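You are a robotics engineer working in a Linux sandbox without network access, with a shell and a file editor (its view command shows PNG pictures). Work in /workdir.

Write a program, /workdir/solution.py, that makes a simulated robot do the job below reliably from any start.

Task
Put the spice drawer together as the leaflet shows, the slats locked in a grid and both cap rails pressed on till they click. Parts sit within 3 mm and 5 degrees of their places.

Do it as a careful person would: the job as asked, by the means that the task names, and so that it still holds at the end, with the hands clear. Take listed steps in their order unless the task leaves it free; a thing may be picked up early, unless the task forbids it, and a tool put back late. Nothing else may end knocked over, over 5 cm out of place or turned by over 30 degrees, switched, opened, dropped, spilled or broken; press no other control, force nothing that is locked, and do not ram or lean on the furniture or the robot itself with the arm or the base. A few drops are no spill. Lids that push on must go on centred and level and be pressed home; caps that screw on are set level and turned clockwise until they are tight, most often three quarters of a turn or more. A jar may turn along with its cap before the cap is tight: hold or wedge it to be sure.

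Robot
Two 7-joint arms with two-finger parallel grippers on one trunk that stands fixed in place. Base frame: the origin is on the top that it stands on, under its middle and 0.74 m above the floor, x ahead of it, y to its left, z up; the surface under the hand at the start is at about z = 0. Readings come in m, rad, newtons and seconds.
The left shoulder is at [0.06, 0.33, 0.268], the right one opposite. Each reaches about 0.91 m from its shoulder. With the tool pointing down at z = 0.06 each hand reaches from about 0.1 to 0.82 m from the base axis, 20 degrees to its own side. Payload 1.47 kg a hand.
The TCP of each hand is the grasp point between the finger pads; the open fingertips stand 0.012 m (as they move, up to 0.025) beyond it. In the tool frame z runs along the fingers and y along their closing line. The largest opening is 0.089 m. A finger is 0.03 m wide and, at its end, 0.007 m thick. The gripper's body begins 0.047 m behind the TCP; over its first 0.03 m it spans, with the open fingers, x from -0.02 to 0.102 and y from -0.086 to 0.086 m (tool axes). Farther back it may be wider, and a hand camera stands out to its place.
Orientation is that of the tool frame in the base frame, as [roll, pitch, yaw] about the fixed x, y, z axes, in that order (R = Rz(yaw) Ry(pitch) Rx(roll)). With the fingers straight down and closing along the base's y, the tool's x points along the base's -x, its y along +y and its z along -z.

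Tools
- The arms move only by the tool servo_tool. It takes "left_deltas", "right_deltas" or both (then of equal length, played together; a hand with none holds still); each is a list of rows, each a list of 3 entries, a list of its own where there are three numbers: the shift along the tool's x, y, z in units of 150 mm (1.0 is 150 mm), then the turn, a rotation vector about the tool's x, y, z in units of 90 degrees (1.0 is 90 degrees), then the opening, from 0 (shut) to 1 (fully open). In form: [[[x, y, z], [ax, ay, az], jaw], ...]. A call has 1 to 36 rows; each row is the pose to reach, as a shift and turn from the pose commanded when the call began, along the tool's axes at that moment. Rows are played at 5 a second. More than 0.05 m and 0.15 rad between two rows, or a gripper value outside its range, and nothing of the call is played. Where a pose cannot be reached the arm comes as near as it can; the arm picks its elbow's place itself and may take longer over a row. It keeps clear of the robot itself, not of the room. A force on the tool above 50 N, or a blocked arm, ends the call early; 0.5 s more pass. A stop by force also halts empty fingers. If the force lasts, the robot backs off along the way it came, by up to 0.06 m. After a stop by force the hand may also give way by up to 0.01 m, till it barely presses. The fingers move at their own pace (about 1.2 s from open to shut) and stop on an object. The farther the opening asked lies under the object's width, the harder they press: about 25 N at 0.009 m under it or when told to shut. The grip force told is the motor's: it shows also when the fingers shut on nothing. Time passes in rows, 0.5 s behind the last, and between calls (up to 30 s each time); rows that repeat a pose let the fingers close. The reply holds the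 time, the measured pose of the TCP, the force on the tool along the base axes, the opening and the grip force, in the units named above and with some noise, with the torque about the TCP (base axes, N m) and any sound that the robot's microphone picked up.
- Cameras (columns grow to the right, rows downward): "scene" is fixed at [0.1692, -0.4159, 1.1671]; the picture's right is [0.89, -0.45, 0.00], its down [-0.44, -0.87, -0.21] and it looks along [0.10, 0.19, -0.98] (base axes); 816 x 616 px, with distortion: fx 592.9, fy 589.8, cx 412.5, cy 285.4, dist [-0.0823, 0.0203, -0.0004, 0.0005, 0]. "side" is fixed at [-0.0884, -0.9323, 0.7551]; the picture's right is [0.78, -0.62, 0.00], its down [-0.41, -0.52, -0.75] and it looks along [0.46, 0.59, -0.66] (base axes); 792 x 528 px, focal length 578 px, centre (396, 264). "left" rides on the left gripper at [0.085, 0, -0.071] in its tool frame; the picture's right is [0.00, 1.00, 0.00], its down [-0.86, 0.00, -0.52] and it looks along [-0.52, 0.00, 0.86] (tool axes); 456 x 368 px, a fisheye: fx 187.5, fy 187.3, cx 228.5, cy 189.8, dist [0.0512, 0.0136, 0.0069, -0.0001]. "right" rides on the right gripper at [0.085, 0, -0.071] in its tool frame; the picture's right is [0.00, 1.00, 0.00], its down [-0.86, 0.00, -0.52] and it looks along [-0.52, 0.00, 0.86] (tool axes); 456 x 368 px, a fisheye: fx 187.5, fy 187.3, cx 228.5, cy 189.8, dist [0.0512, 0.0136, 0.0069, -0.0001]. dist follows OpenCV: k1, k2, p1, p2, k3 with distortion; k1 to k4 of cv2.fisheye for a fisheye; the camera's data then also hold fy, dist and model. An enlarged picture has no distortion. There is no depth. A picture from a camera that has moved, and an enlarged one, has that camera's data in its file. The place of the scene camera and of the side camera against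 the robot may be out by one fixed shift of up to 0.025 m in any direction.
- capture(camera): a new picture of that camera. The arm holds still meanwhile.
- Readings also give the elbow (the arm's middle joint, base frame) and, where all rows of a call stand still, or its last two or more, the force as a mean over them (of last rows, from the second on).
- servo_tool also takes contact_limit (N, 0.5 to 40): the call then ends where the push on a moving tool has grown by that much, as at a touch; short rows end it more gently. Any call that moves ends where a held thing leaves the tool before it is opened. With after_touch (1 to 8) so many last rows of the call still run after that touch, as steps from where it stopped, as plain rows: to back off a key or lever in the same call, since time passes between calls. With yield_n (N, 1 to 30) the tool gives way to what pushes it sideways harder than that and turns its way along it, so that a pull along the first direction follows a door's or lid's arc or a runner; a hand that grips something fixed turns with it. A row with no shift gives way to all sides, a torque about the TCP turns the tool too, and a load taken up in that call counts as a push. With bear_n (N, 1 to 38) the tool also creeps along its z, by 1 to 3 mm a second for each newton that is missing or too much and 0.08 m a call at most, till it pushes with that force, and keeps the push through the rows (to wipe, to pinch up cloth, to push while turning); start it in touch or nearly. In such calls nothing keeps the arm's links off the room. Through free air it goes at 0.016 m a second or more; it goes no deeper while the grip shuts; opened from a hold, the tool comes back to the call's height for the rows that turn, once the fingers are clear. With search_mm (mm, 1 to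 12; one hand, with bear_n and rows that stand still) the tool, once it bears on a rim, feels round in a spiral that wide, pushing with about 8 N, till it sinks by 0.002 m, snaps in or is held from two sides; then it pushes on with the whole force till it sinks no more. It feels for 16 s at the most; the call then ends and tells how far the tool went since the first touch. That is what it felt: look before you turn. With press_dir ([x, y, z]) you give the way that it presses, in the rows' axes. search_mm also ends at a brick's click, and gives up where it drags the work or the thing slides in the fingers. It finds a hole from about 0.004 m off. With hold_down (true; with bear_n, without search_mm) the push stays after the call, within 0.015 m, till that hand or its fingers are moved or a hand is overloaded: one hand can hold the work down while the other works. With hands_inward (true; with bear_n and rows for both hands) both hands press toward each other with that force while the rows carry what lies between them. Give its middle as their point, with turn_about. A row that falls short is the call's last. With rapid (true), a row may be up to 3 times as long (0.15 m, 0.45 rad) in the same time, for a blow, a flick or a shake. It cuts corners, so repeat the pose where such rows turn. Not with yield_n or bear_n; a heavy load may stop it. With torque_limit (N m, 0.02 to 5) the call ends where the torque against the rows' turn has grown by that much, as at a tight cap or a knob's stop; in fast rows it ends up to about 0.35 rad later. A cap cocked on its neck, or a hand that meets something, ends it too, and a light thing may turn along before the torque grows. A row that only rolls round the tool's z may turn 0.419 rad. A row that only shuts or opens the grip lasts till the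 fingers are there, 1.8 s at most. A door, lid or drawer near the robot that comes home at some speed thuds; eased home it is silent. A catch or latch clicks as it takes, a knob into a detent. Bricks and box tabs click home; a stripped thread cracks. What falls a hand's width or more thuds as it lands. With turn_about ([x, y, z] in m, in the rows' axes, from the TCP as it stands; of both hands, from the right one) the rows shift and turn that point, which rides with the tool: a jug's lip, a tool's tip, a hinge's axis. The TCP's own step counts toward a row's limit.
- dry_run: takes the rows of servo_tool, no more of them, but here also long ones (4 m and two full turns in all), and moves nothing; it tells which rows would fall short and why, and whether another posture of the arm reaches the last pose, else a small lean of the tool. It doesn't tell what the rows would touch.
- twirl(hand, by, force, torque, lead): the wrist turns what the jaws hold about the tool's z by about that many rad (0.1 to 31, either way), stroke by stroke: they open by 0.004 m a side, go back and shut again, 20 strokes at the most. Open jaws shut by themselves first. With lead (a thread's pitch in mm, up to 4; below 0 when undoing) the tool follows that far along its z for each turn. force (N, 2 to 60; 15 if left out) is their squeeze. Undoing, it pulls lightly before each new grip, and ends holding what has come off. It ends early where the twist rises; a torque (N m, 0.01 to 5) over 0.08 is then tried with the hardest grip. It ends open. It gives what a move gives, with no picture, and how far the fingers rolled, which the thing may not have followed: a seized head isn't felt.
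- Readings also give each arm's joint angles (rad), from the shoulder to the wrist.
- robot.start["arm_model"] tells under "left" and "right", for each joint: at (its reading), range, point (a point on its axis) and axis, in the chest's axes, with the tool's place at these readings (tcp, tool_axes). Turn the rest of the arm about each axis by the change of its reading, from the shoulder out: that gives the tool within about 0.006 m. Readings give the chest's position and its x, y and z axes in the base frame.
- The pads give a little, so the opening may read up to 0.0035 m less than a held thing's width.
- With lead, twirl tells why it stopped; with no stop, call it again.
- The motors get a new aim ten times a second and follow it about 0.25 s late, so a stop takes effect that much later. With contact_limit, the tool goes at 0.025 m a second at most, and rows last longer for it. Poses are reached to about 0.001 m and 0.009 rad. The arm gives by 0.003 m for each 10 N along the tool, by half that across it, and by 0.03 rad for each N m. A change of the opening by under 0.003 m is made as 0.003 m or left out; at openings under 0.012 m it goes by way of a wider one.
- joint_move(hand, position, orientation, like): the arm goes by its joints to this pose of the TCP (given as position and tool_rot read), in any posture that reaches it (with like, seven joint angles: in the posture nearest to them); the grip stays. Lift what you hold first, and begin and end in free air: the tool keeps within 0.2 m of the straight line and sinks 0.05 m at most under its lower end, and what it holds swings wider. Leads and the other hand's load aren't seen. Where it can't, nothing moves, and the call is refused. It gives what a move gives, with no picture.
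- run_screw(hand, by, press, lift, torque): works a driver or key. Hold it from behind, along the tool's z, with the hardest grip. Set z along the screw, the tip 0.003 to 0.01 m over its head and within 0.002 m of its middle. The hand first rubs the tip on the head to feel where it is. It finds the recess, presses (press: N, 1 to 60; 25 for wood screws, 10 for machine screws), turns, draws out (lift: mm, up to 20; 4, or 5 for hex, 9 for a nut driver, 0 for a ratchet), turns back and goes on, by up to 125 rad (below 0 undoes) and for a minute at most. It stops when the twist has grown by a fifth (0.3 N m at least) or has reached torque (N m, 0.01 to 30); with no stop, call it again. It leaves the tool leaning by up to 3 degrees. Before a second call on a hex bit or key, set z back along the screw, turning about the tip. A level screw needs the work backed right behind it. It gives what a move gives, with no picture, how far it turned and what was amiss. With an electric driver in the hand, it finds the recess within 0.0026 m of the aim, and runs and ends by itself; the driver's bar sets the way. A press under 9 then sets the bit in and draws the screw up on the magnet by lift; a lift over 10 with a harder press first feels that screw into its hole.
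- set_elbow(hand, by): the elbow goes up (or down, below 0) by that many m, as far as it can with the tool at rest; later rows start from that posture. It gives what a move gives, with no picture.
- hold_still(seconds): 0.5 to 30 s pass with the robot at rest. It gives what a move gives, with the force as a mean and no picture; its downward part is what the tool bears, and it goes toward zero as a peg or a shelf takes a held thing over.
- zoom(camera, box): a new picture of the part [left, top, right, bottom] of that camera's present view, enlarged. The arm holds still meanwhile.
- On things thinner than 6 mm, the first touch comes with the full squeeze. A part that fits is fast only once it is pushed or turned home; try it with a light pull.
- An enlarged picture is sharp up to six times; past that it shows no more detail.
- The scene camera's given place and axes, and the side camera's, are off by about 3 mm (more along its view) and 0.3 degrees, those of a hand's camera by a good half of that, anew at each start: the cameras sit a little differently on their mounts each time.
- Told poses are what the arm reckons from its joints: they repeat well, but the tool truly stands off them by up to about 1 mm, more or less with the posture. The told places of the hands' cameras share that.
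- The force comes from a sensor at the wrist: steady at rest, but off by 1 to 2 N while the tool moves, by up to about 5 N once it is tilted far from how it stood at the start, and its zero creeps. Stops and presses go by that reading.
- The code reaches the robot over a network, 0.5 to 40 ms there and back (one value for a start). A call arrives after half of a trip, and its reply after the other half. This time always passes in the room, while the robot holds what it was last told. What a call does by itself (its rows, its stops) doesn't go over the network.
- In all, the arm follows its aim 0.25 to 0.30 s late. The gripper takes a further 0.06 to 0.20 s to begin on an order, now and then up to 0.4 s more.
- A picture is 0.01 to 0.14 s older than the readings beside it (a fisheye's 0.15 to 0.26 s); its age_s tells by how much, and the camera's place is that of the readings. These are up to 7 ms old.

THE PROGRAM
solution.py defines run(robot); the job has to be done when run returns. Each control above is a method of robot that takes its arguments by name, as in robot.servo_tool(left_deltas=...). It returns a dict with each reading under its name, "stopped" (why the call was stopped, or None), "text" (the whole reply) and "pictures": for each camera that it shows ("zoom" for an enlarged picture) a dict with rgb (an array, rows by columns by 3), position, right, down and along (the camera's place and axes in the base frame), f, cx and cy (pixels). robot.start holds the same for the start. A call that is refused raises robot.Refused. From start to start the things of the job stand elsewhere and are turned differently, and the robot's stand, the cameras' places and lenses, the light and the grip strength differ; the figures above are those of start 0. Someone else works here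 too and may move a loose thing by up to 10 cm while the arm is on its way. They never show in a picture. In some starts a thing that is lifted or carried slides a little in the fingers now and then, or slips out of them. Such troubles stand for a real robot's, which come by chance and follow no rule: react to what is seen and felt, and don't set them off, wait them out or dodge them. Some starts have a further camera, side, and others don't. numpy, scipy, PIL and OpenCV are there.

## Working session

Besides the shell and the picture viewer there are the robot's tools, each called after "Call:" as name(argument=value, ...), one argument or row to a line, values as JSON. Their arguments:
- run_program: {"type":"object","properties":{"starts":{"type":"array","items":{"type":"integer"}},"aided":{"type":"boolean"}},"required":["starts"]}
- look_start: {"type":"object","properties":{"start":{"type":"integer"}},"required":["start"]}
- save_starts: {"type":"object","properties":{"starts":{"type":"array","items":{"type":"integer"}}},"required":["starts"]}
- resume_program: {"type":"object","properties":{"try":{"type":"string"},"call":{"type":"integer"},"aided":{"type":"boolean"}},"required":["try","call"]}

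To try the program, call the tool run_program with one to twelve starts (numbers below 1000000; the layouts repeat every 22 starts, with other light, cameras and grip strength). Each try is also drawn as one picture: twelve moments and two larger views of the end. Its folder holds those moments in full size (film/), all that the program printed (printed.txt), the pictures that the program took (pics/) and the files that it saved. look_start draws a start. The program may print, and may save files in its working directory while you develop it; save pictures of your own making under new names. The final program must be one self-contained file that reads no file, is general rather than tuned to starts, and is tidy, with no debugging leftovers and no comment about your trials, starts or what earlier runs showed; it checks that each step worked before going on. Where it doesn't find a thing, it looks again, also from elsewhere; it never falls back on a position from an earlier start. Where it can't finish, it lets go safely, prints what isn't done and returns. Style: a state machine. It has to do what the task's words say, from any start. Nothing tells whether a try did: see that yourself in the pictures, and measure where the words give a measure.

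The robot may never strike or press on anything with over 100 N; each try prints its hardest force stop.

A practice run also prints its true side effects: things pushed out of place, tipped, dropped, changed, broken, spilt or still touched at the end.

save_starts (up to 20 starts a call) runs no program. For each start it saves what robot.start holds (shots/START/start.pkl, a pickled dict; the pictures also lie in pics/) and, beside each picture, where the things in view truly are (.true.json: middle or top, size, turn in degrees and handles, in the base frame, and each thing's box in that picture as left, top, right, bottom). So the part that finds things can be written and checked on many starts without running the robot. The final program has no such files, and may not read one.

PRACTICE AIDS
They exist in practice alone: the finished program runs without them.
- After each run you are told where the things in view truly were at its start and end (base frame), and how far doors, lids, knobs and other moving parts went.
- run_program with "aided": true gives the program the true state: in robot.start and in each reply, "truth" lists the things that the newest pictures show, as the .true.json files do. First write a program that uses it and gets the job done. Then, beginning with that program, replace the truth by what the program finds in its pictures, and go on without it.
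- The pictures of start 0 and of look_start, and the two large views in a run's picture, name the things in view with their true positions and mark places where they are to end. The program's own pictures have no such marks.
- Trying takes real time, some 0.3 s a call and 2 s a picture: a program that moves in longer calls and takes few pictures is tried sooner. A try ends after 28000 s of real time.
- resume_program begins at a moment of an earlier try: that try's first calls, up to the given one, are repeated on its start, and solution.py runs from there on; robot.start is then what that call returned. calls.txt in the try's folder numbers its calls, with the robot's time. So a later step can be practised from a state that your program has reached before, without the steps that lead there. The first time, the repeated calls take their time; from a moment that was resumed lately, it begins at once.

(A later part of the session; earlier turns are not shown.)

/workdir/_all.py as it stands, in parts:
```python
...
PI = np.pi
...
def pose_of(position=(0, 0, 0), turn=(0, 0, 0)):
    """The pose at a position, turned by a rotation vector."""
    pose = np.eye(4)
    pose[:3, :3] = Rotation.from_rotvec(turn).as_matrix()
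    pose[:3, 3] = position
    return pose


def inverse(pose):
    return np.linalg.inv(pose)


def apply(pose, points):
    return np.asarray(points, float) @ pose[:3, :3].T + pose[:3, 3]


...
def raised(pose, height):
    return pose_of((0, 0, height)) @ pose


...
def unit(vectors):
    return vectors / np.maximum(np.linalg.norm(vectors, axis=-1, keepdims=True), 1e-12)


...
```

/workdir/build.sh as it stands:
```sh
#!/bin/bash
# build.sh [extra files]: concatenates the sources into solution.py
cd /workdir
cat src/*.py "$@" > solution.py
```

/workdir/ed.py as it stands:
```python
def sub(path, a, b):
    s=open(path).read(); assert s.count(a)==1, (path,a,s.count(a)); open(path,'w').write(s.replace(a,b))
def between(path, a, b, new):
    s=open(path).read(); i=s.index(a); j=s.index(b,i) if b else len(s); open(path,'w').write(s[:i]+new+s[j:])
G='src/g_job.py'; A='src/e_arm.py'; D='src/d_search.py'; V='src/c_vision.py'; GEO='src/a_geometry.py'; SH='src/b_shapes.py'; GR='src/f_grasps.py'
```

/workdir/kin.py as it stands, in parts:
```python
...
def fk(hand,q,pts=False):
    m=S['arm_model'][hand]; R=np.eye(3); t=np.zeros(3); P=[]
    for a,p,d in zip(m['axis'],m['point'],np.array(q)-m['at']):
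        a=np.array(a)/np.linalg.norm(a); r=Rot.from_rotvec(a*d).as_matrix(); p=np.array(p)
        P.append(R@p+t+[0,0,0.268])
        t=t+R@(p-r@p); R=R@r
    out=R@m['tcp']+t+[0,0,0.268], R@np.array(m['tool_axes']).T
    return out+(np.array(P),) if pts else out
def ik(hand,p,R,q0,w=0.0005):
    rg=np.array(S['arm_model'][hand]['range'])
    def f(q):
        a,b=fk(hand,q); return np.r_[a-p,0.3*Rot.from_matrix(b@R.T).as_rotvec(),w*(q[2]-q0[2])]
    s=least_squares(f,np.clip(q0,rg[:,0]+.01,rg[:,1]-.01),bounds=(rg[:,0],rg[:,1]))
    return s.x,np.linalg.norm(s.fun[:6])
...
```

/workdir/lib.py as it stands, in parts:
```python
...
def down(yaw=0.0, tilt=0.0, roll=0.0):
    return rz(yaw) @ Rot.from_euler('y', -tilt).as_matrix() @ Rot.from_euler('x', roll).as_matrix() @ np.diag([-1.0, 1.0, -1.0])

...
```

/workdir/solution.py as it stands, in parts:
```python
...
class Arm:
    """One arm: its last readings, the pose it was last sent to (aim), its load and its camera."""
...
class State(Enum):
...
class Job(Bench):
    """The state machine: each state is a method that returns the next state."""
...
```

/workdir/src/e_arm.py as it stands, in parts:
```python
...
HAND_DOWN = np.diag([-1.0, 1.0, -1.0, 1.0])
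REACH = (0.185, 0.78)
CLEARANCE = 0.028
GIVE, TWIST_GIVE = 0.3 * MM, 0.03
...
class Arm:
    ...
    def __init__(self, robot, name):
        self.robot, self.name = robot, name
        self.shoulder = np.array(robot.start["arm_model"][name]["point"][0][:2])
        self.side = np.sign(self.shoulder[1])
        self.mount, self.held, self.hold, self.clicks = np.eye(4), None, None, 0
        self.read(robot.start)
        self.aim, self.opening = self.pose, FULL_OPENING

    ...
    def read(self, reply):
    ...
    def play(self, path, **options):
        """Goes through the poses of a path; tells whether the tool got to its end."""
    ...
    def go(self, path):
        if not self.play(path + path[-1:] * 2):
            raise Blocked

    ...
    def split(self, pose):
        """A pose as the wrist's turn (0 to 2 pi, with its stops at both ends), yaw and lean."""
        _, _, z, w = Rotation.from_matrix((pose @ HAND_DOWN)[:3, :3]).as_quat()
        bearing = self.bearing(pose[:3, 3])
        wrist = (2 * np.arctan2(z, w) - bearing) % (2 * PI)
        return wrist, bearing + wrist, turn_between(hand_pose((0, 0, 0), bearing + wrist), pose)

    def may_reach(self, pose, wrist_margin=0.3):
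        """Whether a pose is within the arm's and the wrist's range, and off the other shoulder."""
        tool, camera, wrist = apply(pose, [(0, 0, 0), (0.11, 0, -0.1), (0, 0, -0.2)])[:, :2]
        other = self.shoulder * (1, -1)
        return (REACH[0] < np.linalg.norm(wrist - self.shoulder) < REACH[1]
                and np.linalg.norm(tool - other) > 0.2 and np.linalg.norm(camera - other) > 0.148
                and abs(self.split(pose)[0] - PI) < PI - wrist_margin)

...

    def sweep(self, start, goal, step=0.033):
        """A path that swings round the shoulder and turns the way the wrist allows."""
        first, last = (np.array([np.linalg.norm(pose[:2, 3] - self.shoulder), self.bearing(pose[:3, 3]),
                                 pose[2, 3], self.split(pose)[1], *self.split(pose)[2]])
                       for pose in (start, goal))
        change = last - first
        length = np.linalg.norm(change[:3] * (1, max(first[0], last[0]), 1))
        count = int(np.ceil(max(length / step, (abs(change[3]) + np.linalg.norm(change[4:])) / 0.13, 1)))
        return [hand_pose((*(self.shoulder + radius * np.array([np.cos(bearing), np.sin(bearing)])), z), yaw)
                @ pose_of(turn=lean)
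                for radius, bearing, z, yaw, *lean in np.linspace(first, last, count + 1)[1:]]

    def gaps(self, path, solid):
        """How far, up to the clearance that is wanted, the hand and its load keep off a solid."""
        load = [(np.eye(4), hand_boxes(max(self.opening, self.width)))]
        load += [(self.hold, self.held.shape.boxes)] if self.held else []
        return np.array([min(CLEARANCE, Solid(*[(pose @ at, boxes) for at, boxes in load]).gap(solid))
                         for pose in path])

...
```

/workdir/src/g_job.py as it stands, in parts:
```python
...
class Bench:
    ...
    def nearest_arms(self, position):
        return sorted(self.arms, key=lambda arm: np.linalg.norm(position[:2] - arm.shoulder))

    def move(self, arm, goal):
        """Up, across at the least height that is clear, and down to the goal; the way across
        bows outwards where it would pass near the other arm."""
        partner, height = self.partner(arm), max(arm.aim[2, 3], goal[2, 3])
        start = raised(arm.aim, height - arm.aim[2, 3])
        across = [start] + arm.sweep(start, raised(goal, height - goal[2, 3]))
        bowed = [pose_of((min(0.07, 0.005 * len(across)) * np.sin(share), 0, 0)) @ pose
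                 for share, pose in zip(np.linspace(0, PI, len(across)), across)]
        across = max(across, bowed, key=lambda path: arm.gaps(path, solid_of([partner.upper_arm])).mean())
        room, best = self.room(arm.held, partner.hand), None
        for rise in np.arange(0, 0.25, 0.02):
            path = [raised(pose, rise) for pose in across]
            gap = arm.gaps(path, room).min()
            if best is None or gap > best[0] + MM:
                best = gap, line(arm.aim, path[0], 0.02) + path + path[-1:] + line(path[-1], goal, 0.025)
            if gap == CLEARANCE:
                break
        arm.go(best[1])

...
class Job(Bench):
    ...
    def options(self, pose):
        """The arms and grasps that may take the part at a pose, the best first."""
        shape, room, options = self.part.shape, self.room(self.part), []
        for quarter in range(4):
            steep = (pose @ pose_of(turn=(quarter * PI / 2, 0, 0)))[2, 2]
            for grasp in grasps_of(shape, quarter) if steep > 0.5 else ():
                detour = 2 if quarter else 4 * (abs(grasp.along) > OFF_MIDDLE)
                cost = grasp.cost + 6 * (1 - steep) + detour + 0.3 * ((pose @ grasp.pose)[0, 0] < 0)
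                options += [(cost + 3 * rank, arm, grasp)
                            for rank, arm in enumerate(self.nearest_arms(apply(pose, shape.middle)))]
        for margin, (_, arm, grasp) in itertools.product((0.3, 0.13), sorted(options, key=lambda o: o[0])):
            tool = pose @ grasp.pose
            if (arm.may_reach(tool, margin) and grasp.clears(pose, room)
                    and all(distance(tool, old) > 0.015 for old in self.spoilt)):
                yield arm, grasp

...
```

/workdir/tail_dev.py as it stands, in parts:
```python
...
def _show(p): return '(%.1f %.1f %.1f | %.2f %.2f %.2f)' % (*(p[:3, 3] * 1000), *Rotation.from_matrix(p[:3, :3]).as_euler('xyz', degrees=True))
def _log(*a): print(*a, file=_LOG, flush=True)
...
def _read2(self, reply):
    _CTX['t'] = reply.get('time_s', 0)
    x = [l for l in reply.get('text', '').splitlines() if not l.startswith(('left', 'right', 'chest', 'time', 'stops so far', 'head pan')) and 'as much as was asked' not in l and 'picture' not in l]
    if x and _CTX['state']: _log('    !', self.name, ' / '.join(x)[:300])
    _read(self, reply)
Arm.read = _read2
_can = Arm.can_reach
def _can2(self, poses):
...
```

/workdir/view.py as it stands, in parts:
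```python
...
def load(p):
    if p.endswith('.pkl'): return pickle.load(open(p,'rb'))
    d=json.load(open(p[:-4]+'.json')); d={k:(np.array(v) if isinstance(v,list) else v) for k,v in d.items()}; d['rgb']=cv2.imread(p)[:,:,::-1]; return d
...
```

```bash
cd /workdir && sed -n 139,147p runs/024_start2/calls.txt | cut -c1-500; sed -n 170,181p runs/024_start2/log.txt | cut -c1-260;  sed -n 106,110p runs/024_start6/calls.txt | cut -c1-400; ls runs/024_start2/film | head -20
```

```text
139 327.2 s zoom
140 330.0 s servo_tool
141 330.0 s zoom
142 331.8 s joint_move
143 334.2 s servo_tool
144 335.1 s servo_tool
145 336.1 s joint_move
146 336.9 s servo_tool
147 338.1 s servo_tool
      62.9 [-1.1  -0.4   0.2  -0.01  0.06 -0.06] False [-0.8  0.1 -0.5  0.1]
      52.6 [-0.4  -0.2  -0.1  -0.02  0.02 -0.06] False [-0.6  0.4 -0.4  0.4]
      43.2 [ 0.    0.   -0.1  -0.01  0.01 -0.01] False [-0.6  0.5 -0.9  0.5]
      33.4 [ 0.2   0.   -0.1   0.    0.02 -0.01] False [-0.5  0.1 -0.8  0.1]
      22.6 [ 0.    0.   -0.2  -0.01  0.   -0.01] False [-0.6  0.3 -0.9  0.3]
      13.2 [ 0.2   0.1   0.   -0.02  0.02  0.  ] False [-0.7  0.4 -1.   0.4]
      3.6 [ 0.3   0.   -0.1  -0.02  0.02  0.  ] False [-0.6 -0.3 -0.9 -0.3]
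      -0.6 [-0.2   0.7   1.7  -0.12  0.04 -0.07] True [-0.9  0.1 -0.7  0.1]
VERIFY [the back panel] call 137 t=324 cpu=68
    fit frame v34-35 (315.2 -179.8 -0.0 | 0.00 0.00 -0.02) step [-0.1 -0.1 -0.   0.   0.   0.2] sup 0.65 end 0.63 n 785 ev 236
    fit back panel v34-35 (419.7 -179.9 7.7 | -0.21 -0.17 89.94) step [-0.2  0.8 -0.3 -3.7 -3.  -0.6] sup 0.71 end 0.58 n 569 ev 202
      0.0 [0.73 0.69]
106 259.1 s servo_tool
107 261.1 s joint_move
108 261.1 s dry_run
109 267.1 s servo_tool
110 267.9 s servo_tool
00_0s.png
01_54s.png
02_121s.png
03_238s.png
04_367s.png
05_574s.png
06_888s.png
07_1114s.png
08_1391s.png
09_1718s.png
10_2135s.png
11_2608s.png
```

```bash
cd /workdir && python - <<'E'
from ed import *
sub('tail_dev.py',"    _CTX['t'] = reply.get('time_s', 0)\n","    _CTX['t'] = reply.get('time_s', 0); self.reply = reply\n")
sub('tail_dev.py',"('left', 'right', 'chest',","('left_', 'right_', 'chest',")
sub('tail_dev.py',"_can = Arm.can_reach","""_play = Arm.play
def _play2(self, path, **o):
    r = _play(self, path, **o)
    if not r and not o: _log('    short', self.name, len(path), _show(self.pose), 'of', _show(path[-1]), 'q', self.reply.get(self.name + '_joint angles'), self.stopped[:150])
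    return r
Arm.play = _play2
_can = Arm.can_reach""")
E
cat mkresume.py; python mkresume.py 024_start2 183; ./build.sh tail_dev.py /tmp/resume.py; cat >> solution.py <<'E'
def _rec(self):
    print(self.arms[0].reply['text']); return State.FINISH
Job.recover = _rec
Job.finish = lambda s: None
E
```

```text
"""mkresume.py RUN LINE : writes /tmp/resume.py, which starts the job in the state that begins at (or before) that line of the log"""
import sys, re, base64, pickle, os
run, lineno = 'runs/'+sys.argv[1], int(sys.argv[2])
L=open(run+'/log.txt').read().splitlines()
heads=[(n,l) for n,l in enumerate(L,1) if re.match('[A-Z]',l)]
k=max(i for i,(n,l) in enumerate(heads) if n<=lineno); print(heads[k][1])
if os.path.exists(run+'/states.pkl'): S=pickle.load(open(run+'/states.pkl','rb'))[k]
else:
    import numpy as np
    D=pickle.load(open(run+'/data.pkl','rb')); v=int(sys.argv[3]); done=int(sys.argv[4])
    T=D[v]['things']; P=[t for t in D[v-1]['things'] if not any(np.allclose(t[1],u[1],atol=0.003) and t[0]==u[0] for u in T)]
    T=T+P; F=T[0][1]
    S=dict(state=heads[k][1].split()[0],things=T,fitted=[(i,np.linalg.inv(F)@t[1]) for i,t in enumerate(T) if i and t[0] not in('rack','batten','leaflet') and np.linalg.norm(t[1][:2,3]-F[:2,3])<0.15],done=done,part=len(T)-1,source=[P[0][1]],arm=None,grasp=None,flip=None,
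       arms=[dict(mount=[d for d in D if d['arm']==n][-1]['mount'],held=False,hold=None,clicks=0,opening=0.089) for n in('left','right')])
S['call']=int(heads[k][1].split('call ')[1].split()[0])
open('/tmp/resume.py','w').write('\n_RESUME = pickle.loads(__import__("base64").b64decode(%r))\n'%base64.b64encode(pickle.dumps(S)))
LOCATE [the front] call 142 t=332 cpu=68
```

Call:
resume_program(
  try="024_start2",
  call=142,
)

```text
start 2: the program ran to its end; ended at 335 s after 3 calls; force stops 0; side effects: none; picture: runs/025_start2/film.png
truly, at the start (base frame, m): drawer back panel middle [0.33, 0.025, 0.04], turned -180.0 degrees; spice drawer front middle [0.33, -0.499, 0.055], turned 0.0 degrees; short divider slat middle [0.33, 0.078, 0.032], turned 0.0 degrees; short divider slat middle [0.33, 0.126, 0.032], turned 0.0 degrees; short divider slat middle [0.33, 0.174, 0.032], turned 0.0 degrees; long divider slat middle [0.33, -0.385, 0.032], turned 0.0 degrees; long divider slat middle [0.33, -0.433, 0.032], turned 0.0 degrees; cap rail middle [0.262, 0.3, 0.007], turned -105.0 degrees; cap rail middle [0.255, -0.632, 0.007], turned -112.0 degrees; drawer frame middle [0.315, -0.18, 0.046], turned -90.0 degrees; drawer leaflet middle [0.585, -0.238, 0.133], turned -91.0 degrees
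truly, at the end (base frame, m): drawer back panel middle [0.419, -0.18, 0.043], turned 90.0 degrees; spice drawer front middle [0.33, -0.499, 0.055], turned 0.0 degrees; short divider slat middle [0.33, 0.078, 0.032], turned 0.0 degrees; short divider slat middle [0.33, 0.126, 0.032], turned 0.0 degrees; short divider slat middle [0.33, 0.174, 0.032], turned 0.0 degrees; long divider slat middle [0.33, -0.385, 0.032], turned 0.0 degrees; long divider slat middle [0.33, -0.433, 0.032], turned 0.0 degrees; cap rail middle [0.262, 0.3, 0.007], turned -105.0 degrees; cap rail middle [0.255, -0.632, 0.007], turned -112.0 degrees; drawer leaflet middle [0.585, -0.238, 0.133], turned -91.0 degrees; drawer frame middle [0.315, -0.18, 0.046], turned -90.0 degrees
time_s: 335.0
left_position: [0.4893, -0.1793, 0.2906]
left_tool_rot: [3.14, 0.0, 1.571]
left_contact_force: [0.0, 1.0, -0.3]
left_torque: [-0.13, -0.01, 0.01]
left_grip_width: 0.0888
left_grasp_force: 0.1
left_joint angles: [0.915, 0.955, -0.19, 0.424, 0.155, 1.768, 2.405]
left_elbow: [0.232, 0.1229, 0.3949]
left hand out of reach, approached as far as the arm can: row 5 (row 5: the arm is stretched; short by 0.019 m and 0.0 rad)
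right_position: [0.28, -0.5597, 0.3298]
right_tool_rot: [-3.14, 0.002, 0.002]
right_contact_force: [-0.1, 0.1, 0.4]
right_torque: [-0.02, -0.01, -0.01]
right_grip_width: 0.0888
right_grasp_force: 0.1
right_joint angles: [-0.763, -0.546, -0.033, 2.25, -0.017, 1.438, -0.791]
right_elbow: [-0.019, -0.2568, 0.5459]
left joints allow a turn about the tool's z of: [5.585, -0.698]
chest position: [-0.0, -0.0, 0.2679]
chest axes: [[1.0, 0.0, 0.0], [0.0, 1.0, 0.0], [0.0, 0.0, 1.0]]
extra {'locate': -8, 'BLOCKED': 1} t=335 cpu=2
```

```bash
cd /workdir && python - <<'E'
from kin import *
np.set_printoptions(precision=4,suppress=True,linewidth=150)
for q in ([0.915, 0.955, -0.19, 0.424, 0.155, 1.768, 2.405],[0.0,0.9,0,0.3,0,1.5,0],[0,0.9,0,0.45,0,1.5,0],[0,0.9,0,0.6,0,1.5,0],[0,0.9,0,0.9,0,1.5,0],[0,-0.5,0,3.159,0,1.5,0]):
    p,R,P=fk('left',q,True); print(p, 'shoulder',P[1],'wrist in tool',R.T@(P[5]-p), R.T@(P[6]-p),'dist %.4f'%np.linalg.norm(P[5]-P[1]), 'd7 %.4f'%np.linalg.norm(p-0.3*R[:,2]-P[1]))
for z in (0.03,0.1,0.2,0.29,0.33,0.4):
    lo,hi=0.4,0.95
    for _ in range(9):
        r=(lo+hi)/2; q,e=ik('left',np.array([0.06+r,0.33,z]),down(np.pi/2),np.array([0,0.8,0,1,0,1.5,1.]))
        if e<1e-4: lo=r
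        else: hi=r
    print(z,round(lo,3))
E
```

```text
[ 0.4897 -0.1793  0.2908] shoulder [0.06  0.33  0.268] wrist in tool [ 0.0563 -0.051  -0.2468] [ 0.0001 -0.     -0.1498] dist 0.6488 d7 0.7402
[0.7874 0.33   0.4147] shoulder [0.06  0.33  0.268] wrist in tool [-0.0759 -0.0001 -0.2468] [ 0.0001 -0.     -0.1498] dist 0.6481 d7 0.7306
[0.7831 0.33   0.3451] shoulder [0.06  0.33  0.268] wrist in tool [-0.0759 -0.0001 -0.2468] [ 0.0001 -0.     -0.1498] dist 0.6487 d7 0.7337
[0.7683 0.33   0.277 ] shoulder [0.06  0.33  0.268] wrist in tool [-0.0759 -0.0001 -0.2468] [ 0.0001 -0.     -0.1498] dist 0.6457 d7 0.7329
[0.7094 0.33   0.151 ] shoulder [0.06  0.33  0.268] wrist in tool [-0.0759 -0.0001 -0.2468] [ 0.0001 -0.     -0.1498] dist 0.6288 d7 0.7194
[0.0231 0.33   0.0886] shoulder [0.06  0.33  0.268] wrist in tool [-0.0759 -0.0001 -0.2468] [ 0.0001 -0.     -0.1498] dist 0.1340 d7 0.2194
0.03 0.724
0.1 0.72
0.2 0.7
0.29 0.666
0.33 0.646
0.4 0.602
```

```bash
cd /workdir && python - <<'E'
from ed import *
sub(A,"REACH = (0.185, 0.78)\n","WRIST_OFFSET = (0.076, 0.247)\nNEAREST, FULL_STRETCH = 0.185, 0.638\n")
sub(A,'''        self.shoulder = np.array(robot.start["arm_model"][name]["point"][0][:2])
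''','''        self.shoulder = np.array(robot.start["arm_model"][name]["point"][0][:2])
        self.height = robot.start["chest position"][2]
''')
sub(A,'''        if not self.play(path + path[-1:] * 2):''','''        if not self.play([self.drawn_in(pose) for pose in path + path[-1:] * 2]):''')
between(A,"    def may_reach(","    def sweep(",'''    def slack(self, pose):
        """How much farther the arm could stretch at a pose."""
        x, y, z = apply(inverse(pose), (*self.shoulder, self.height))
        return FULL_STRETCH - np.hypot(np.hypot(x, y) - WRIST_OFFSET[0], z + WRIST_OFFSET[1])

    def drawn_in(self, pose):
        """A pose, shifted towards the shoulder as far as the arm's length asks."""
        for _ in range(3):
            pose = pose_of((*unit(pose[:2, 3] - self.shoulder) * min(self.slack(pose), 0), 0)) @ pose
        return pose

    def may_reach(self, pose, wrist_margin=0.3):
        """Whether a pose is within the arm's and the wrist's range, and off the other shoulder."""
        tool, camera, wrist = apply(pose, [(0, 0, 0), (0.11, 0, -0.1), (0, 0, -0.2)])[:, :2]
        other = self.shoulder * (1, -1)
        return (np.linalg.norm(wrist - self.shoulder) > NEAREST and self.slack(pose) > 0.005
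                and np.linalg.norm(tool - other) > 0.2 and np.linalg.norm(camera - other) > 0.148
                and abs(self.split(pose)[0] - PI) < PI - wrist_margin)

    def kept_in_reach(self, pose):
        """The nearest pose that is in reach, and well away from both shoulders."""
        for shoulder in (self.shoulder, self.shoulder * (1, -1)):
            offset = pose[:2, 3] - shoulder
            pose = pose_of((*unit(offset) * max(NEAREST + 0.05 - np.linalg.norm(offset), 0), 0)) @ pose
        return self.drawn_in(pose)

''')
sub(G,"            path = [raised(pose, rise) for pose in across]\n            gap = arm.gaps(path, room).min()","            path = [raised(pose, rise) for pose in across]\n            gap = arm.gaps(map(arm.drawn_in, path), room).min()")
sub(G,'''                options += [(cost + 3 * rank, arm, grasp)
                            for rank, arm in enumerate(self.nearest_arms(apply(pose, shape.middle)))]''','''                wrist = apply(pose @ grasp.pose, (0, 0, -WRIST_OFFSET[1]))
                options += [(cost + 3 * rank, arm, grasp) for rank, arm in enumerate(self.nearest_arms(wrist))]''')
E
grep -n "REACH" src/*.py; python - <<'E'
import pickle
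S=pickle.load(open('shots/0/start.pkl','rb')); print([k for k in S], S['arm_model']['left']['point'][:2])
E
sed -n 286,400p runs/024_start11/log.txt | grep -v "^      " | cut -c1-250 | awk '/^[A-Z]/{n=0} {if(n++<7)print}'
```

```text
['stopped', 'text', 'time_s', 'left_position', 'left_tool_rot', 'left_contact_force', 'left_torque', 'left_grip_width', 'left_grasp_force', 'left_joint angles', 'left_elbow', 'right_position', 'right_tool_rot', 'right_contact_force', 'right_torque', 'right_grip_width', 'right_grasp_force', 'right_joint angles', 'right_elbow', 'chest position', 'chest axes', 'pictures', 'arm_model'] [[0.06, 0.33, 0.0], [0.06, 0.33, 0.0]]
CHOOSE [the near long slat] call 518 t=1034 cpu=104
LOCATE [the near long slat] call 518 t=1034 cpu=104
    fit long slat v103-103 (330.3 -437.7 4.7 | -0.09 -0.23 0.10) step [-0.2 -4.  -0.1 -0.2 -0.1  1.2] sup 0.93 end 0.93 n 248 ev 143
LOCATE [the near long slat] call 524 t=1052 cpu=104
    fit long slat v104-104 (330.0 -437.7 4.7 | -0.09 -0.23 0.15) step [-0.3 -0.  -0.  -0.   0.   0.9] sup 0.89 end 0.73 n 146 ev 78
PICK [the near long slat] call 527 t=1054 cpu=105
    grasp right q 0 along 35 open 30 w 6.1 (35.0 0.0 52.8 | 180.00 0.00 -0.00)
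ALIGN [the near long slat] call 533 t=1064 cpu=105
    FORCED DROP 21 21 (287.3 -180.1 120.6 | 0.32 -0.06 90.01)
    ** Dropped ['(280.3 560.2 329.6 | -179.97 0.23 0.00)', '(287.6 -146.2 172.7 | -179.68 0.17 90.01)']
SEARCH [the near long slat] call 535 t=1071 cpu=105
    fit frame v105-111 (315.3 -180.6 0.0 | 0.00 -0.00 0.12) step [ 0.7 -0.1  0.   0.  -0.   1.2] sup 0.54 end 0.48 n 3034 ev 568
    fit long slat v105-111 (281.9 -180.7 14.5 | 4.65 -1.13 90.89) step [ -0.5  -2.2   6.4  81.3 -19.2  14.1] sup 0.30 end 0.29 n 1365 ev -70
    fit long slat v105-111 (327.6 -427.1 -0.6 | 5.03 -1.00 -0.43) step [ -3.3   4.2  -5.5  88.9 -13.8  -7.4] sup 0.13 end 0.15 n 1705 ev -381
    fit long slat v105-111 (284.1 -172.3 76.2 | 90.67 7.92 -89.85) step [ -0.3  -0.6   0.3 -81.4  -7.6 -30.5] sup 0.75 end 0.63 n 2014 ev 813
    fit long slat v105-111 (230.1 -172.3 75.6 | -89.55 8.03 -89.86) step [-0.1  0.  -0.  -3.9  0.2  1.8] sup 0.64 end 0.30 n 1976 ev 564
LOCATE [the near long slat] call 555 t=1103 cpu=119
    fit long slat v112-112 (284.3 -171.4 75.2 | 89.79 7.95 -89.80) step [ -0.7  -0.7  -0.2 -15.5   1.   -0.5] sup 0.83 end 0.70 n 187 ev 90
PICK [the near long slat] call 558 t=1120 cpu=119
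    grasp right q 3 along -70 open 78 w 53.6 (-70.0 12.1 27.0 | 90.00 0.00 0.00)
HAND_OVER [the near long slat] call 564 t=1130 cpu=119
    dry: right hand would fall short: row 6, 7, 8 (row 6: joint 7 at its end (1 is at the shoulder); short by 0.006 m and 1.169 rad; another posture of the arm reaches the last pose)
    no reach right ['(392.7 -13.4 265.2 | 135.00 0.00 180.00)']
    dry: right hand would fall short: row 6, 7, 8 (row 6: joint 7 at its end (1 is at the shoulder); short by 0.006 m and 1.169 rad; another posture of the arm reaches the last pose)
    no reach right ['(395.2 -13.4 265.2 | 135.00 0.00 180.00)']
    dry: right hand would fall short: row 6, 7, 8 (row 6: joint 7 at its end (1 is at the shoulder); short by 0.006 m and 1.169 rad; another posture of the arm reaches the last pose)
    no reach right ['(390.2 -13.4 265.2 | 135.00 0.00 180.00)']
RESTAGE [the near long slat] call 576 t=1130 cpu=119
    ! right stopped in row 34 (right hand): the force on the tool passed its limit at 59 N (the readings are from after the stop); the commanded pose is now the measured one
LOCATE [the near long slat] call 581 t=1149 cpu=124
DISLODGE [the near long slat] call 581 t=1149 cpu=127
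SEARCH [the near long slat] call 581 t=1149 cpu=144
    fit frame v113-119 (315.6 -181.1 -0.0 | 0.00 -0.00 0.13) step [ 0.3 -0.5 -0.   0.  -0.   0.1] sup 0.57 end 0.55 n 2178 ev 475
    fit long slat v113-119 (286.7 -179.4 7.8 | -7.95 -0.35 89.95) step [   1.6   -0.9   -0.5 -138.8   -5.9   -3.7] sup 0.35 end 0.36 n 613 ev 1
    fit long slat v113-119 (291.5 -56.4 8.2 | -9.07 1.37 89.58) step [  8.8  -4.1  -1.  -19.5  30.7  -1.9] sup 0.31 end 0.38 n 880 ev -38
    fit long slat v113-119 (279.7 -182.0 61.9 | 171.23 -0.41 89.92) step [ -2.3   0.9  -0.6 -14.3   1.    0.6] sup 0.38 end 0.50 n 667 ev 21
    fit long slat v113-119 (326.7 -431.4 8.8 | 3.80 1.46 0.50) step [-2.9  0.4  3.9 67.5 29.6  7.4] sup 0.18 end 0.17 n 953 ev -167
    fit long slat v113-119 (398.5 120.4 -7.9 | -31.17 -21.29 -75.11) step [  1.   -4.6   4.1 130.9  -5.4 -14.7] sup 0.26 end 0.25 n 1002 ev -88
SEARCH [the near long slat] call 601 t=1204 cpu=160
    fit frame v120-126 (315.4 -181.0 -0.0 | 0.00 -0.00 0.15) step [-0.3  0.1 -0.   0.  -0.   0.3] sup 0.59 end 0.58 n 1834 ev 438
    fit long slat v120-126 (282.4 -179.7 7.3 | -1.91 -0.06 90.11) step [  1.3   0.4  -0.8 -33.4  -1.   -0.7] sup 0.35 end 0.48 n 302 ev -1
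    fit long slat v120-126 (282.9 -62.8 7.3 | -2.61 -0.07 90.01) step [  1.9  -0.4  -0.2 -12.2  -0.2  -1.8] sup 0.30 end 0.22 n 423 ev -23
    fit long slat v120-126 (280.8 -181.9 61.4 | 177.24 -0.08 90.06) step [ -2.2   0.6  -0.1 -14.8   0.4   0.8] sup 0.38 end 0.47 n 349 ev 11
    fit long slat v120-126 (331.1 -430.5 2.3 | 1.94 1.09 0.49) step [ 1.3  2.2 -2.6 35.  23.   7.8] sup 0.14 end 0.15 n 738 ev -153
    fit long slat v120-126 (436.4 -166.6 0.8 | -89.40 -0.85 -89.52) step [   4.2   -2.1   -0.5 -201.4    5.8   17.6] sup 0.49 end 0.16 n 1929 ev 262
SEARCH [the near long slat] call 621 t=1249 cpu=178
```

```bash
cd /workdir && sed -n 862,900p runs/024_start2/log.txt | grep -v "^      " | cut -c1-220 | awk '/^[A-Z]/{n=0} {if(n++<14)print}' | head -32; cat t7.py
```

```text
CHOOSE [the right cap rail] call 974 t=1886 cpu=380
LOCATE [the right cap rail] call 974 t=1886 cpu=380
    fit cap rail v176-176 (253.8 -631.6 1.1 | -1.80 0.26 -22.11) step [-1.  -0.2  0.2  0.  -0.   2.2] sup 0.91 end 0.44 n 128 ev 72
PICK [the right cap rail] call 977 t=1894 cpu=381
    grasp right q 0 along 10 open 42 w 17.9 (10.0 0.0 26.8 | 180.00 0.00 -0.00)
ALIGN [the right cap rail] call 983 t=1904 cpu=381
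    FORCED DROP 3 22 (254.1 -631.7 85.7 | -1.70 0.27 -22.00)
    ** Dropped ['(279.4 559.6 329.8 | -179.98 -0.17 0.17)', '(263.8 -634.9 166.7 | 178.30 0.29 -22.00)']
SEARCH [the right cap rail] call 985 t=1908 cpu=381
    fit frame v177-183 (316.8 -181.9 0.0 | -0.00 -0.00 -0.63) step [ 1.3 -1.   0.  -0.  -0.  -1.2] sup 0.56 end 0.47 n 851 ev 179
    fit cap rail v177-183 (314.3 -322.0 76.5 | -13.21 -0.09 -0.81) step [  -1.    -0.5   -2.7 -230.5   -1.2   -3.3] sup 0.40 end 0.46 n 748 ev 36
    fit cap rail v177-183 (434.4 -323.2 76.3 | -14.61 -0.21 -0.81) step [  0.1   0.7  -0.3 -24.5  -2.1  -0.5] sup 0.31 end 0.04 n 569 ev -20
    fit cap rail v177-183 (313.9 -314.9 81.1 | 79.61 -0.09 -0.88) step [-0.5 -1.2  1.2 49.2 -1.2 -0.2] sup 0.40 end 0.48 n 758 ev 39
    fit cap rail v177-183 (313.6 -319.0 90.4 | 166.73 -0.01 -0.87) step [-0.7  0.3 -0.2 -1.1 -1.5  0.6] sup 0.44 end 0.66 n 1203 ev 110
    fit cap rail v177-183 (313.4 -327.5 84.9 | -108.35 -0.08 -0.83) step [ -0.7   0.7  -0.4 -89.8   0.2   0.2] sup 0.30 end 0.40 n 1201 ev -57
    fit cap rail v177-183 (258.7 -622.9 1.2 | 1.01 -0.05 -20.10) step [ 0.1  9.4  0.7 49.  -5.6 37.2] sup 0.70 end 0.56 n 1343 ev 468
    fit cap rail v177-183 (261.6 -615.2 3.4 | 81.63 -0.06 -20.08) step [   0.1   -3.8   -1.3 -163.8    0.4    0.2] sup 0.66 end 0.68 n 1577 ev 488
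    fit cap rail v177-183 (259.5 -621.7 19.9 | 172.47 -0.03 -20.06) step [   0.4   -0.7   -4.7 -149.    -0.2   -0.7] sup 0.44 end 0.40 n 2681 ev 229
    fit cap rail v177-183 (255.9 -630.8 3.2 | -78.50 -0.10 -20.03) step [  0.1   3.6  -1.4 183.1  -1.3  -0.7] sup 0.58 end 0.66 n 1633 ev 383
LOCATE [the right cap rail] call 1005 t=1940 cpu=398
    fit cap rail v184-184 (261.7 -615.3 9.1 | 81.98 -0.07 -20.16) step [ 0.2 -0.  -0.   6.1 -1.4  0. ] sup 0.62 end 0.03 n 151 ev 40
SEARCH [the right cap rail] call 1009 t=1966 cpu=398
    fit frame v185-191 (316.8 -181.8 -0.0 | -0.00 -0.00 -0.59) step [ 0.   0.1 -0.  -0.  -0.   0.7] sup 0.55 end 0.45 n 861 ev 174
    fit cap rail v185-191 (315.5 -319.5 74.6 | -13.08 -0.05 -0.66) step [   0.2    1.8   -4.6 -228.2   -0.8   -1.3] sup 0.41 end 0.53 n 740 ev 48
    fit cap rail v185-191 (435.6 -320.8 74.3 | -14.36 0.03 -0.73) step [  0.    0.4  -0.3 -22.3   1.8  -0.8] sup 0.34 end 0.02 n 541 ev -7
    fit cap rail v185-191 (314.2 -312.2 79.0 | 79.85 -0.09 -0.76) step [-1.5 -1.4  0.9 51.  -1.8  0.2] sup 0.41 end 0.50 n 767 ev 50
    fit cap rail v185-191 (315.4 -316.2 87.9 | 166.35 -0.04 -0.66) step [ -0.2  -0.1   0.3 -10.   -0.3  -0. ] sup 0.40 end 0.73 n 954 ev 50
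    fit cap rail v185-191 (315.6 -324.6 82.4 | -107.65 -0.02 -0.69) step [  0.1   1.1   0.3 -79.8   0.3   0.7] sup 0.30 end 0.41 n 1206 ev -58
    fit cap rail v185-191 (259.0 -623.2 1.1 | -0.68 -0.06 -20.11) step [ 0.5  9.4  0.6 19.5 -6.4 37.1] sup 0.69 end 0.54 n 1343 ev 460
    fit cap rail v185-191 (261.4 -615.5 3.6 | 79.54 -0.07 -20.11) step [  -0.4   -3.3   -1.1 -170.7   -0.1    0.2] sup 0.66 end 0.71 n 1577 ev 488
    fit cap rail v185-191 (259.5 -621.3 20.0 | 170.31 -0.06 -20.07) step [  -0.1   -0.6   -5.  -157.2    0.1   -0.7] sup 0.44 end 0.38 n 2679 ev 246
    fit cap rail v185-191 (255.8 -631.0 3.4 | -80.57 -0.10 -20.07) step [ -0.3   3.6  -1.6 176.5  -0.7  -0.7] sup 0.58 end 0.65 n 1631 ev 383
from dev import *
r=Run('runs/'+sys.argv[1]); ims=[]
for k in map(int,sys.argv[2:]):
    T=r.things(k); ims.append(draw(r.view(k),[t for t in T if t.shape.name not in('rack','leaflet','batten')],T and [t for t in T if t.shape.name in('rack','leaflet','batten')],s=2,label=str(k)))
put(ims)
```

```bash
cd /workdir && cat > srch.py <<'E'
"""srch.py RUN: list the searches with their views and the best fit"""
import sys,re
for run in sys.argv[1:]:
  L=open('runs/'+run+'/log.txt').read().splitlines(); H=[n for n,l in enumerate(L) if re.match('[A-Z]',l)]+[len(L)]
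  for a,b in zip(H,H[1:]):
    if L[a].startswith('SEARCH'):
        F=[l for l in L[a:b] if l.startswith('    fit') and 'fit frame' not in l]
        if F:
            best=max(F,key=lambda l:float(l.split('ev')[-1])); print(run,a+1,re.sub(r'step \[.*\]','',best[8:]),'->',L[b].split()[0] if b<len(L) else '')
E
python srch.py 024_start4 024_start6 024_start9 024_start11 | cut -c1-170; python srch.py 024_start2 | sed -n '10,26p' | cut -c1-170
```

```text
024_start4 31 back panel v23-29 (331.5 51.7 30.2 | -90.22 0.01 178.26)  sup 0.86 end 0.89 n 1580 ev 806 -> LOCATE
024_start4 79 front v37-43 (354.6 -387.0 49.8 | 85.08 0.01 0.12)  sup 0.79 end 0.80 n 3181 ev 1415 -> SEARCH
024_start4 131 front v44-50 (354.7 -387.2 49.9 | 85.56 0.02 0.14)  sup 0.79 end 0.79 n 3206 ev 1420 -> SEARCH
024_start4 182 front v51-64 (354.8 -386.5 50.2 | 84.81 0.29 0.14)  sup 0.73 end 0.73 n 3553 ev 1343 -> SEARCH
024_start4 229 front v65-71 (354.6 -387.2 50.3 | 85.66 0.02 0.14)  sup 0.80 end 0.81 n 3167 ev 1438 -> SEARCH
024_start4 280 front v72-78 (354.7 -387.1 49.9 | 85.43 -0.03 0.14)  sup 0.79 end 0.78 n 3205 ev 1398 -> SEARCH
024_start4 331 front v79-92 (354.7 -386.4 50.5 | 84.91 0.16 0.17)  sup 0.71 end 0.71 n 3625 ev 1304 -> FINISH
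024_start6 31 back panel v23-29 (476.8 415.8 2.0 | 124.45 -17.44 -156.40)  sup 0.42 end 0.51 n 1349 ev 94 -> SEARCH
024_start6 95 back panel v30-36 (330.1 6.3 23.0 | -32.25 0.16 179.90)  sup 0.67 end 0.67 n 1709 ev 555 -> LOCATE
024_start6 106 back panel v37-43 (333.7 10.7 26.1 | -96.94 -3.90 0.41)  sup 0.50 end 0.17 n 1229 ev 190 -> SEARCH
024_start6 170 back panel v44-50 (330.0 11.0 21.5 | -86.24 0.36 -0.02)  sup 0.57 end 0.15 n 1132 ev 252 -> SEARCH
024_start6 234 back panel v51-64 (330.4 5.9 23.1 | -32.24 0.02 179.92)  sup 0.62 end 0.63 n 1843 ev 499 -> LOCATE
024_start6 246 back panel v65-71 (326.6 79.6 14.5 | -83.53 0.23 179.96)  sup 0.59 end 0.16 n 1131 ev 270 -> SEARCH
024_start6 310 back panel v72-78 (328.2 81.0 25.4 | -93.20 0.22 179.98)  sup 0.57 end 0.15 n 1125 ev 250 -> SEARCH
024_start6 374 back panel v79-92 (332.6 -57.4 9.6 | -81.45 -0.13 -0.04)  sup 0.46 end 0.24 n 1689 ev 189 -> SEARCH
024_start6 416 back panel v93-99 (335.7 11.3 22.1 | -83.99 0.78 -0.05)  sup 0.58 end 0.17 n 1082 ev 246 -> SEARCH
024_start6 480 back panel v100-106 (332.0 10.7 21.6 | -86.52 0.06 -0.04)  sup 0.57 end 0.15 n 1133 ev 251 -> SEARCH
024_start6 544 back panel v107-120 (330.3 5.9 22.7 | -32.26 0.05 179.91)  sup 0.64 end 0.61 n 1817 ev 535 -> LOCATE
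024_start6 555 back panel v121-127 (332.3 80.3 19.4 | -88.20 0.37 -180.00)  sup 0.59 end 0.19 n 1138 ev 275 -> FINISH
024_start9 27 back panel v23-29 (321.8 -31.7 5.0 | 50.82 0.02 179.94)  sup 0.72 end 0.73 n 2740 ev 1014 -> LOCATE
024_start9 117 back panel v30-36 (281.0 -31.7 4.2 | 49.51 -0.17 -179.65)  sup 0.68 end 0.65 n 2728 ev 906 -> LOCATE
024_start9 150 back panel v38-44 (402.6 94.4 25.5 | 34.08 -2.24 178.29)  sup 0.70 end 0.61 n 2796 ev 982 -> SEARCH
024_start9 204 back panel v45-51 (402.7 94.2 25.0 | 34.22 -2.25 178.32)  sup 0.74 end 0.63 n 2826 ev 1113 -> SEARCH
024_start9 263 back panel v52-65 (681.5 -495.2 36.8 | 130.96 3.84 85.95)  sup 0.47 end 0.52 n 1176 ev 139 -> SEARCH
024_start9 273 back panel v66-72 (405.9 133.6 83.3 | 145.88 2.32 -1.70)  sup 0.72 end 0.64 n 2708 ev 1003 -> SEARCH
024_start9 325 back panel v73-79 (402.5 94.2 24.7 | 34.23 -2.34 178.33)  sup 0.74 end 0.63 n 2829 ev 1116 -> SEARCH
024_start9 382 back panel v80-93 (406.1 133.1 81.8 | 144.89 2.37 -1.62)  sup 0.67 end 0.67 n 2535 ev 812 -> FINISH
024_start11 30 back panel v23-29 (325.7 -19.7 28.9 | -88.48 -0.20 0.87)  sup 0.89 end 0.90 n 1587 ev 851 -> LOCATE
024_start11 79 front v37-43 (399.9 -186.0 60.7 | -87.66 21.21 133.20)  sup 0.72 end 0.71 n 3654 ev 1340 -> LOCATE
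024_start11 128 short slat v51-57 (296.4 -234.4 47.1 | -0.06 -22.37 -179.34)  sup 0.63 end 0.51 n 1545 ev 430 -> LOCATE
024_start11 171 short slat v64-70 (330.1 126.0 5.7 | 0.35 -0.09 -0.01)  sup 0.71 end 0.59 n 1384 ev 500 -> LOCATE
024_start11 211 short slat v77-83 (332.1 174.0 5.9 | -0.62 0.25 179.97)  sup 0.66 end 0.59 n 1381 ev 424 -> LOCATE
024_start11 250 long slat v90-96 (401.6 -342.5 77.3 | -133.94 17.37 -153.67)  sup 0.65 end 0.62 n 2153 ev 654 -> LOCATE
024_start11 297 long slat v105-111 (284.1 -172.3 76.2 | 90.67 7.92 -89.85)  sup 0.75 end 0.63 n 2014 ev 813 -> LOCATE
024_start11 338 long slat v113-119 (279.7 -182.0 61.9 | 171.23 -0.41 89.92)  sup 0.38 end 0.50 n 667 ev 21 -> SEARCH
024_start11 362 long slat v120-126 (436.6 -184.5 1.1 | -89.57 -0.57 -89.60)  sup 0.49 end 0.17 n 1936 ev 270 -> SEARCH
024_start11 400 long slat v127-140 (487.7 -165.9 5.7 | -29.34 -0.24 90.06)  sup 0.50 end 0.28 n 2125 ev 316 -> SEARCH
024_start11 440 long slat v141-147 (406.3 -470.2 29.9 | 154.36 13.71 -100.47)  sup 0.37 end 0.35 n 1104 ev 23 -> SEARCH
024_start11 458 long slat v148-154 (436.0 -167.2 0.8 | -90.42 -0.12 -89.76)  sup 0.50 end 0.17 n 1946 ev 288 -> SEARCH
024_start11 498 long slat v155-168 (436.7 -175.6 0.2 | -85.58 0.28 -89.95)  sup 0.60 end 0.18 n 1650 ev 413 -> LOCATE
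024_start11 534 long slat v170-176 (486.2 -165.9 -14.4 | -4.79 17.67 -91.40)  sup 0.37 end 0.36 n 1772 ev 28 -> SEARCH
024_start11 560 long slat v177-183 (436.4 -173.6 3.8 | 91.13 -0.28 90.08)  sup 0.61 end 0.18 n 2016 ev 521 -> SEARCH
024_start11 600 long slat v184-197 (300.8 104.8 3.1 | 88.86 3.48 91.03)  sup 0.26 end 0.22 n 2226 ev -201 -> SEARCH
024_start11 616 long slat v198-204 (478.3 -151.9 -36.2 | -12.19 -5.76 -88.90)  sup 0.38 end 0.18 n 1752 ev 60 -> SEARCH
024_start11 642 long slat v205-211 (436.7 -171.9 3.7 | -89.72 0.38 -89.93)  sup 0.60 end 0.17 n 1912 ev 477 -> FINISH
024_start2 568 long slat v124-130 (252.5 -381.4 14.3 | -57.06 6.43 179.30)  sup 0.60 end 0.62 n 1872 ev 472 -> LOCATE
024_start2 708 long slat v139-145 (251.0 -380.1 18.0 | -88.76 6.77 -178.80)  sup 0.78 end 0.71 n 2094 ev 910 -> LOCATE
024_start2 726 long slat v148-154 (211.4 435.7 -9.8 | 60.22 24.19 35.62)  sup 0.47 end 0.47 n 983 ev 119 -> SEARCH
024_start2 766 long slat v155-161 (352.6 11.0 33.3 | -125.27 0.02 179.85)  sup 0.60 end 0.62 n 1982 ev 486 -> LOCATE
024_start2 775 long slat v162-168 (351.9 11.0 35.2 | -129.05 0.61 -179.89)  sup 0.51 end 0.56 n 2054 ev 323 -> LOCATE
024_start2 871 cap rail v177-183 (261.6 -615.2 3.4 | 81.63 -0.06 -20.08)  sup 0.66 end 0.68 n 1577 ev 488 -> LOCATE
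024_start2 884 cap rail v185-191 (261.4 -615.5 3.6 | 79.54 -0.07 -20.11)  sup 0.66 end 0.71 n 1577 ev 488 -> LOCATE
024_start2 897 cap rail v193-199 (261.2 -615.5 3.8 | 79.66 -0.04 -20.08)  sup 0.66 end 0.68 n 1577 ev 495 -> LOCATE
024_start2 910 cap rail v201-207 (261.3 -615.6 3.4 | 79.58 0.04 -20.11)  sup 0.66 end 0.67 n 1577 ev 493 -> LOCATE
024_start2 923 cap rail v209-215 (261.2 -615.5 3.7 | 79.64 -0.03 -20.07)  sup 0.66 end 0.67 n 1577 ev 488 -> LOCATE
024_start2 936 cap rail v217-223 (261.2 -615.5 4.2 | 79.61 -0.07 -20.09)  sup 0.67 end 0.64 n 1577 ev 500 -> LOCATE
024_start2 949 cap rail v225-231 (261.2 -615.5 4.0 | 79.69 0.02 -20.11)  sup 0.67 end 0.67 n 1577 ev 499 -> LOCATE
024_start2 962 cap rail v233-239 (261.4 -615.5 4.5 | 79.86 -0.06 -20.11)  sup 0.65 end 0.60 n 1577 ev 479 -> LOCATE
024_start2 975 cap rail v241-247 (261.4 -615.7 3.8 | 79.49 0.20 -20.17)  sup 0.66 end 0.68 n 1577 ev 485 -> LOCATE
024_start2 988 cap rail v249-255 (261.2 -615.6 4.0 | 79.65 -0.01 -20.11)  sup 0.67 end 0.69 n 1577 ev 500 -> LOCATE
024_start2 1001 cap rail v257-263 (261.0 -615.5 3.8 | 79.63 -0.62 -20.31)  sup 0.66 end 0.65 n 1577 ev 488 -> LOCATE
024_start2 1014 cap rail v265-271 (261.4 -615.6 3.8 | 79.53 -0.01 -20.12)  sup 0.67 end 0.70 n 1577 ev 510 -> FINISH
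```

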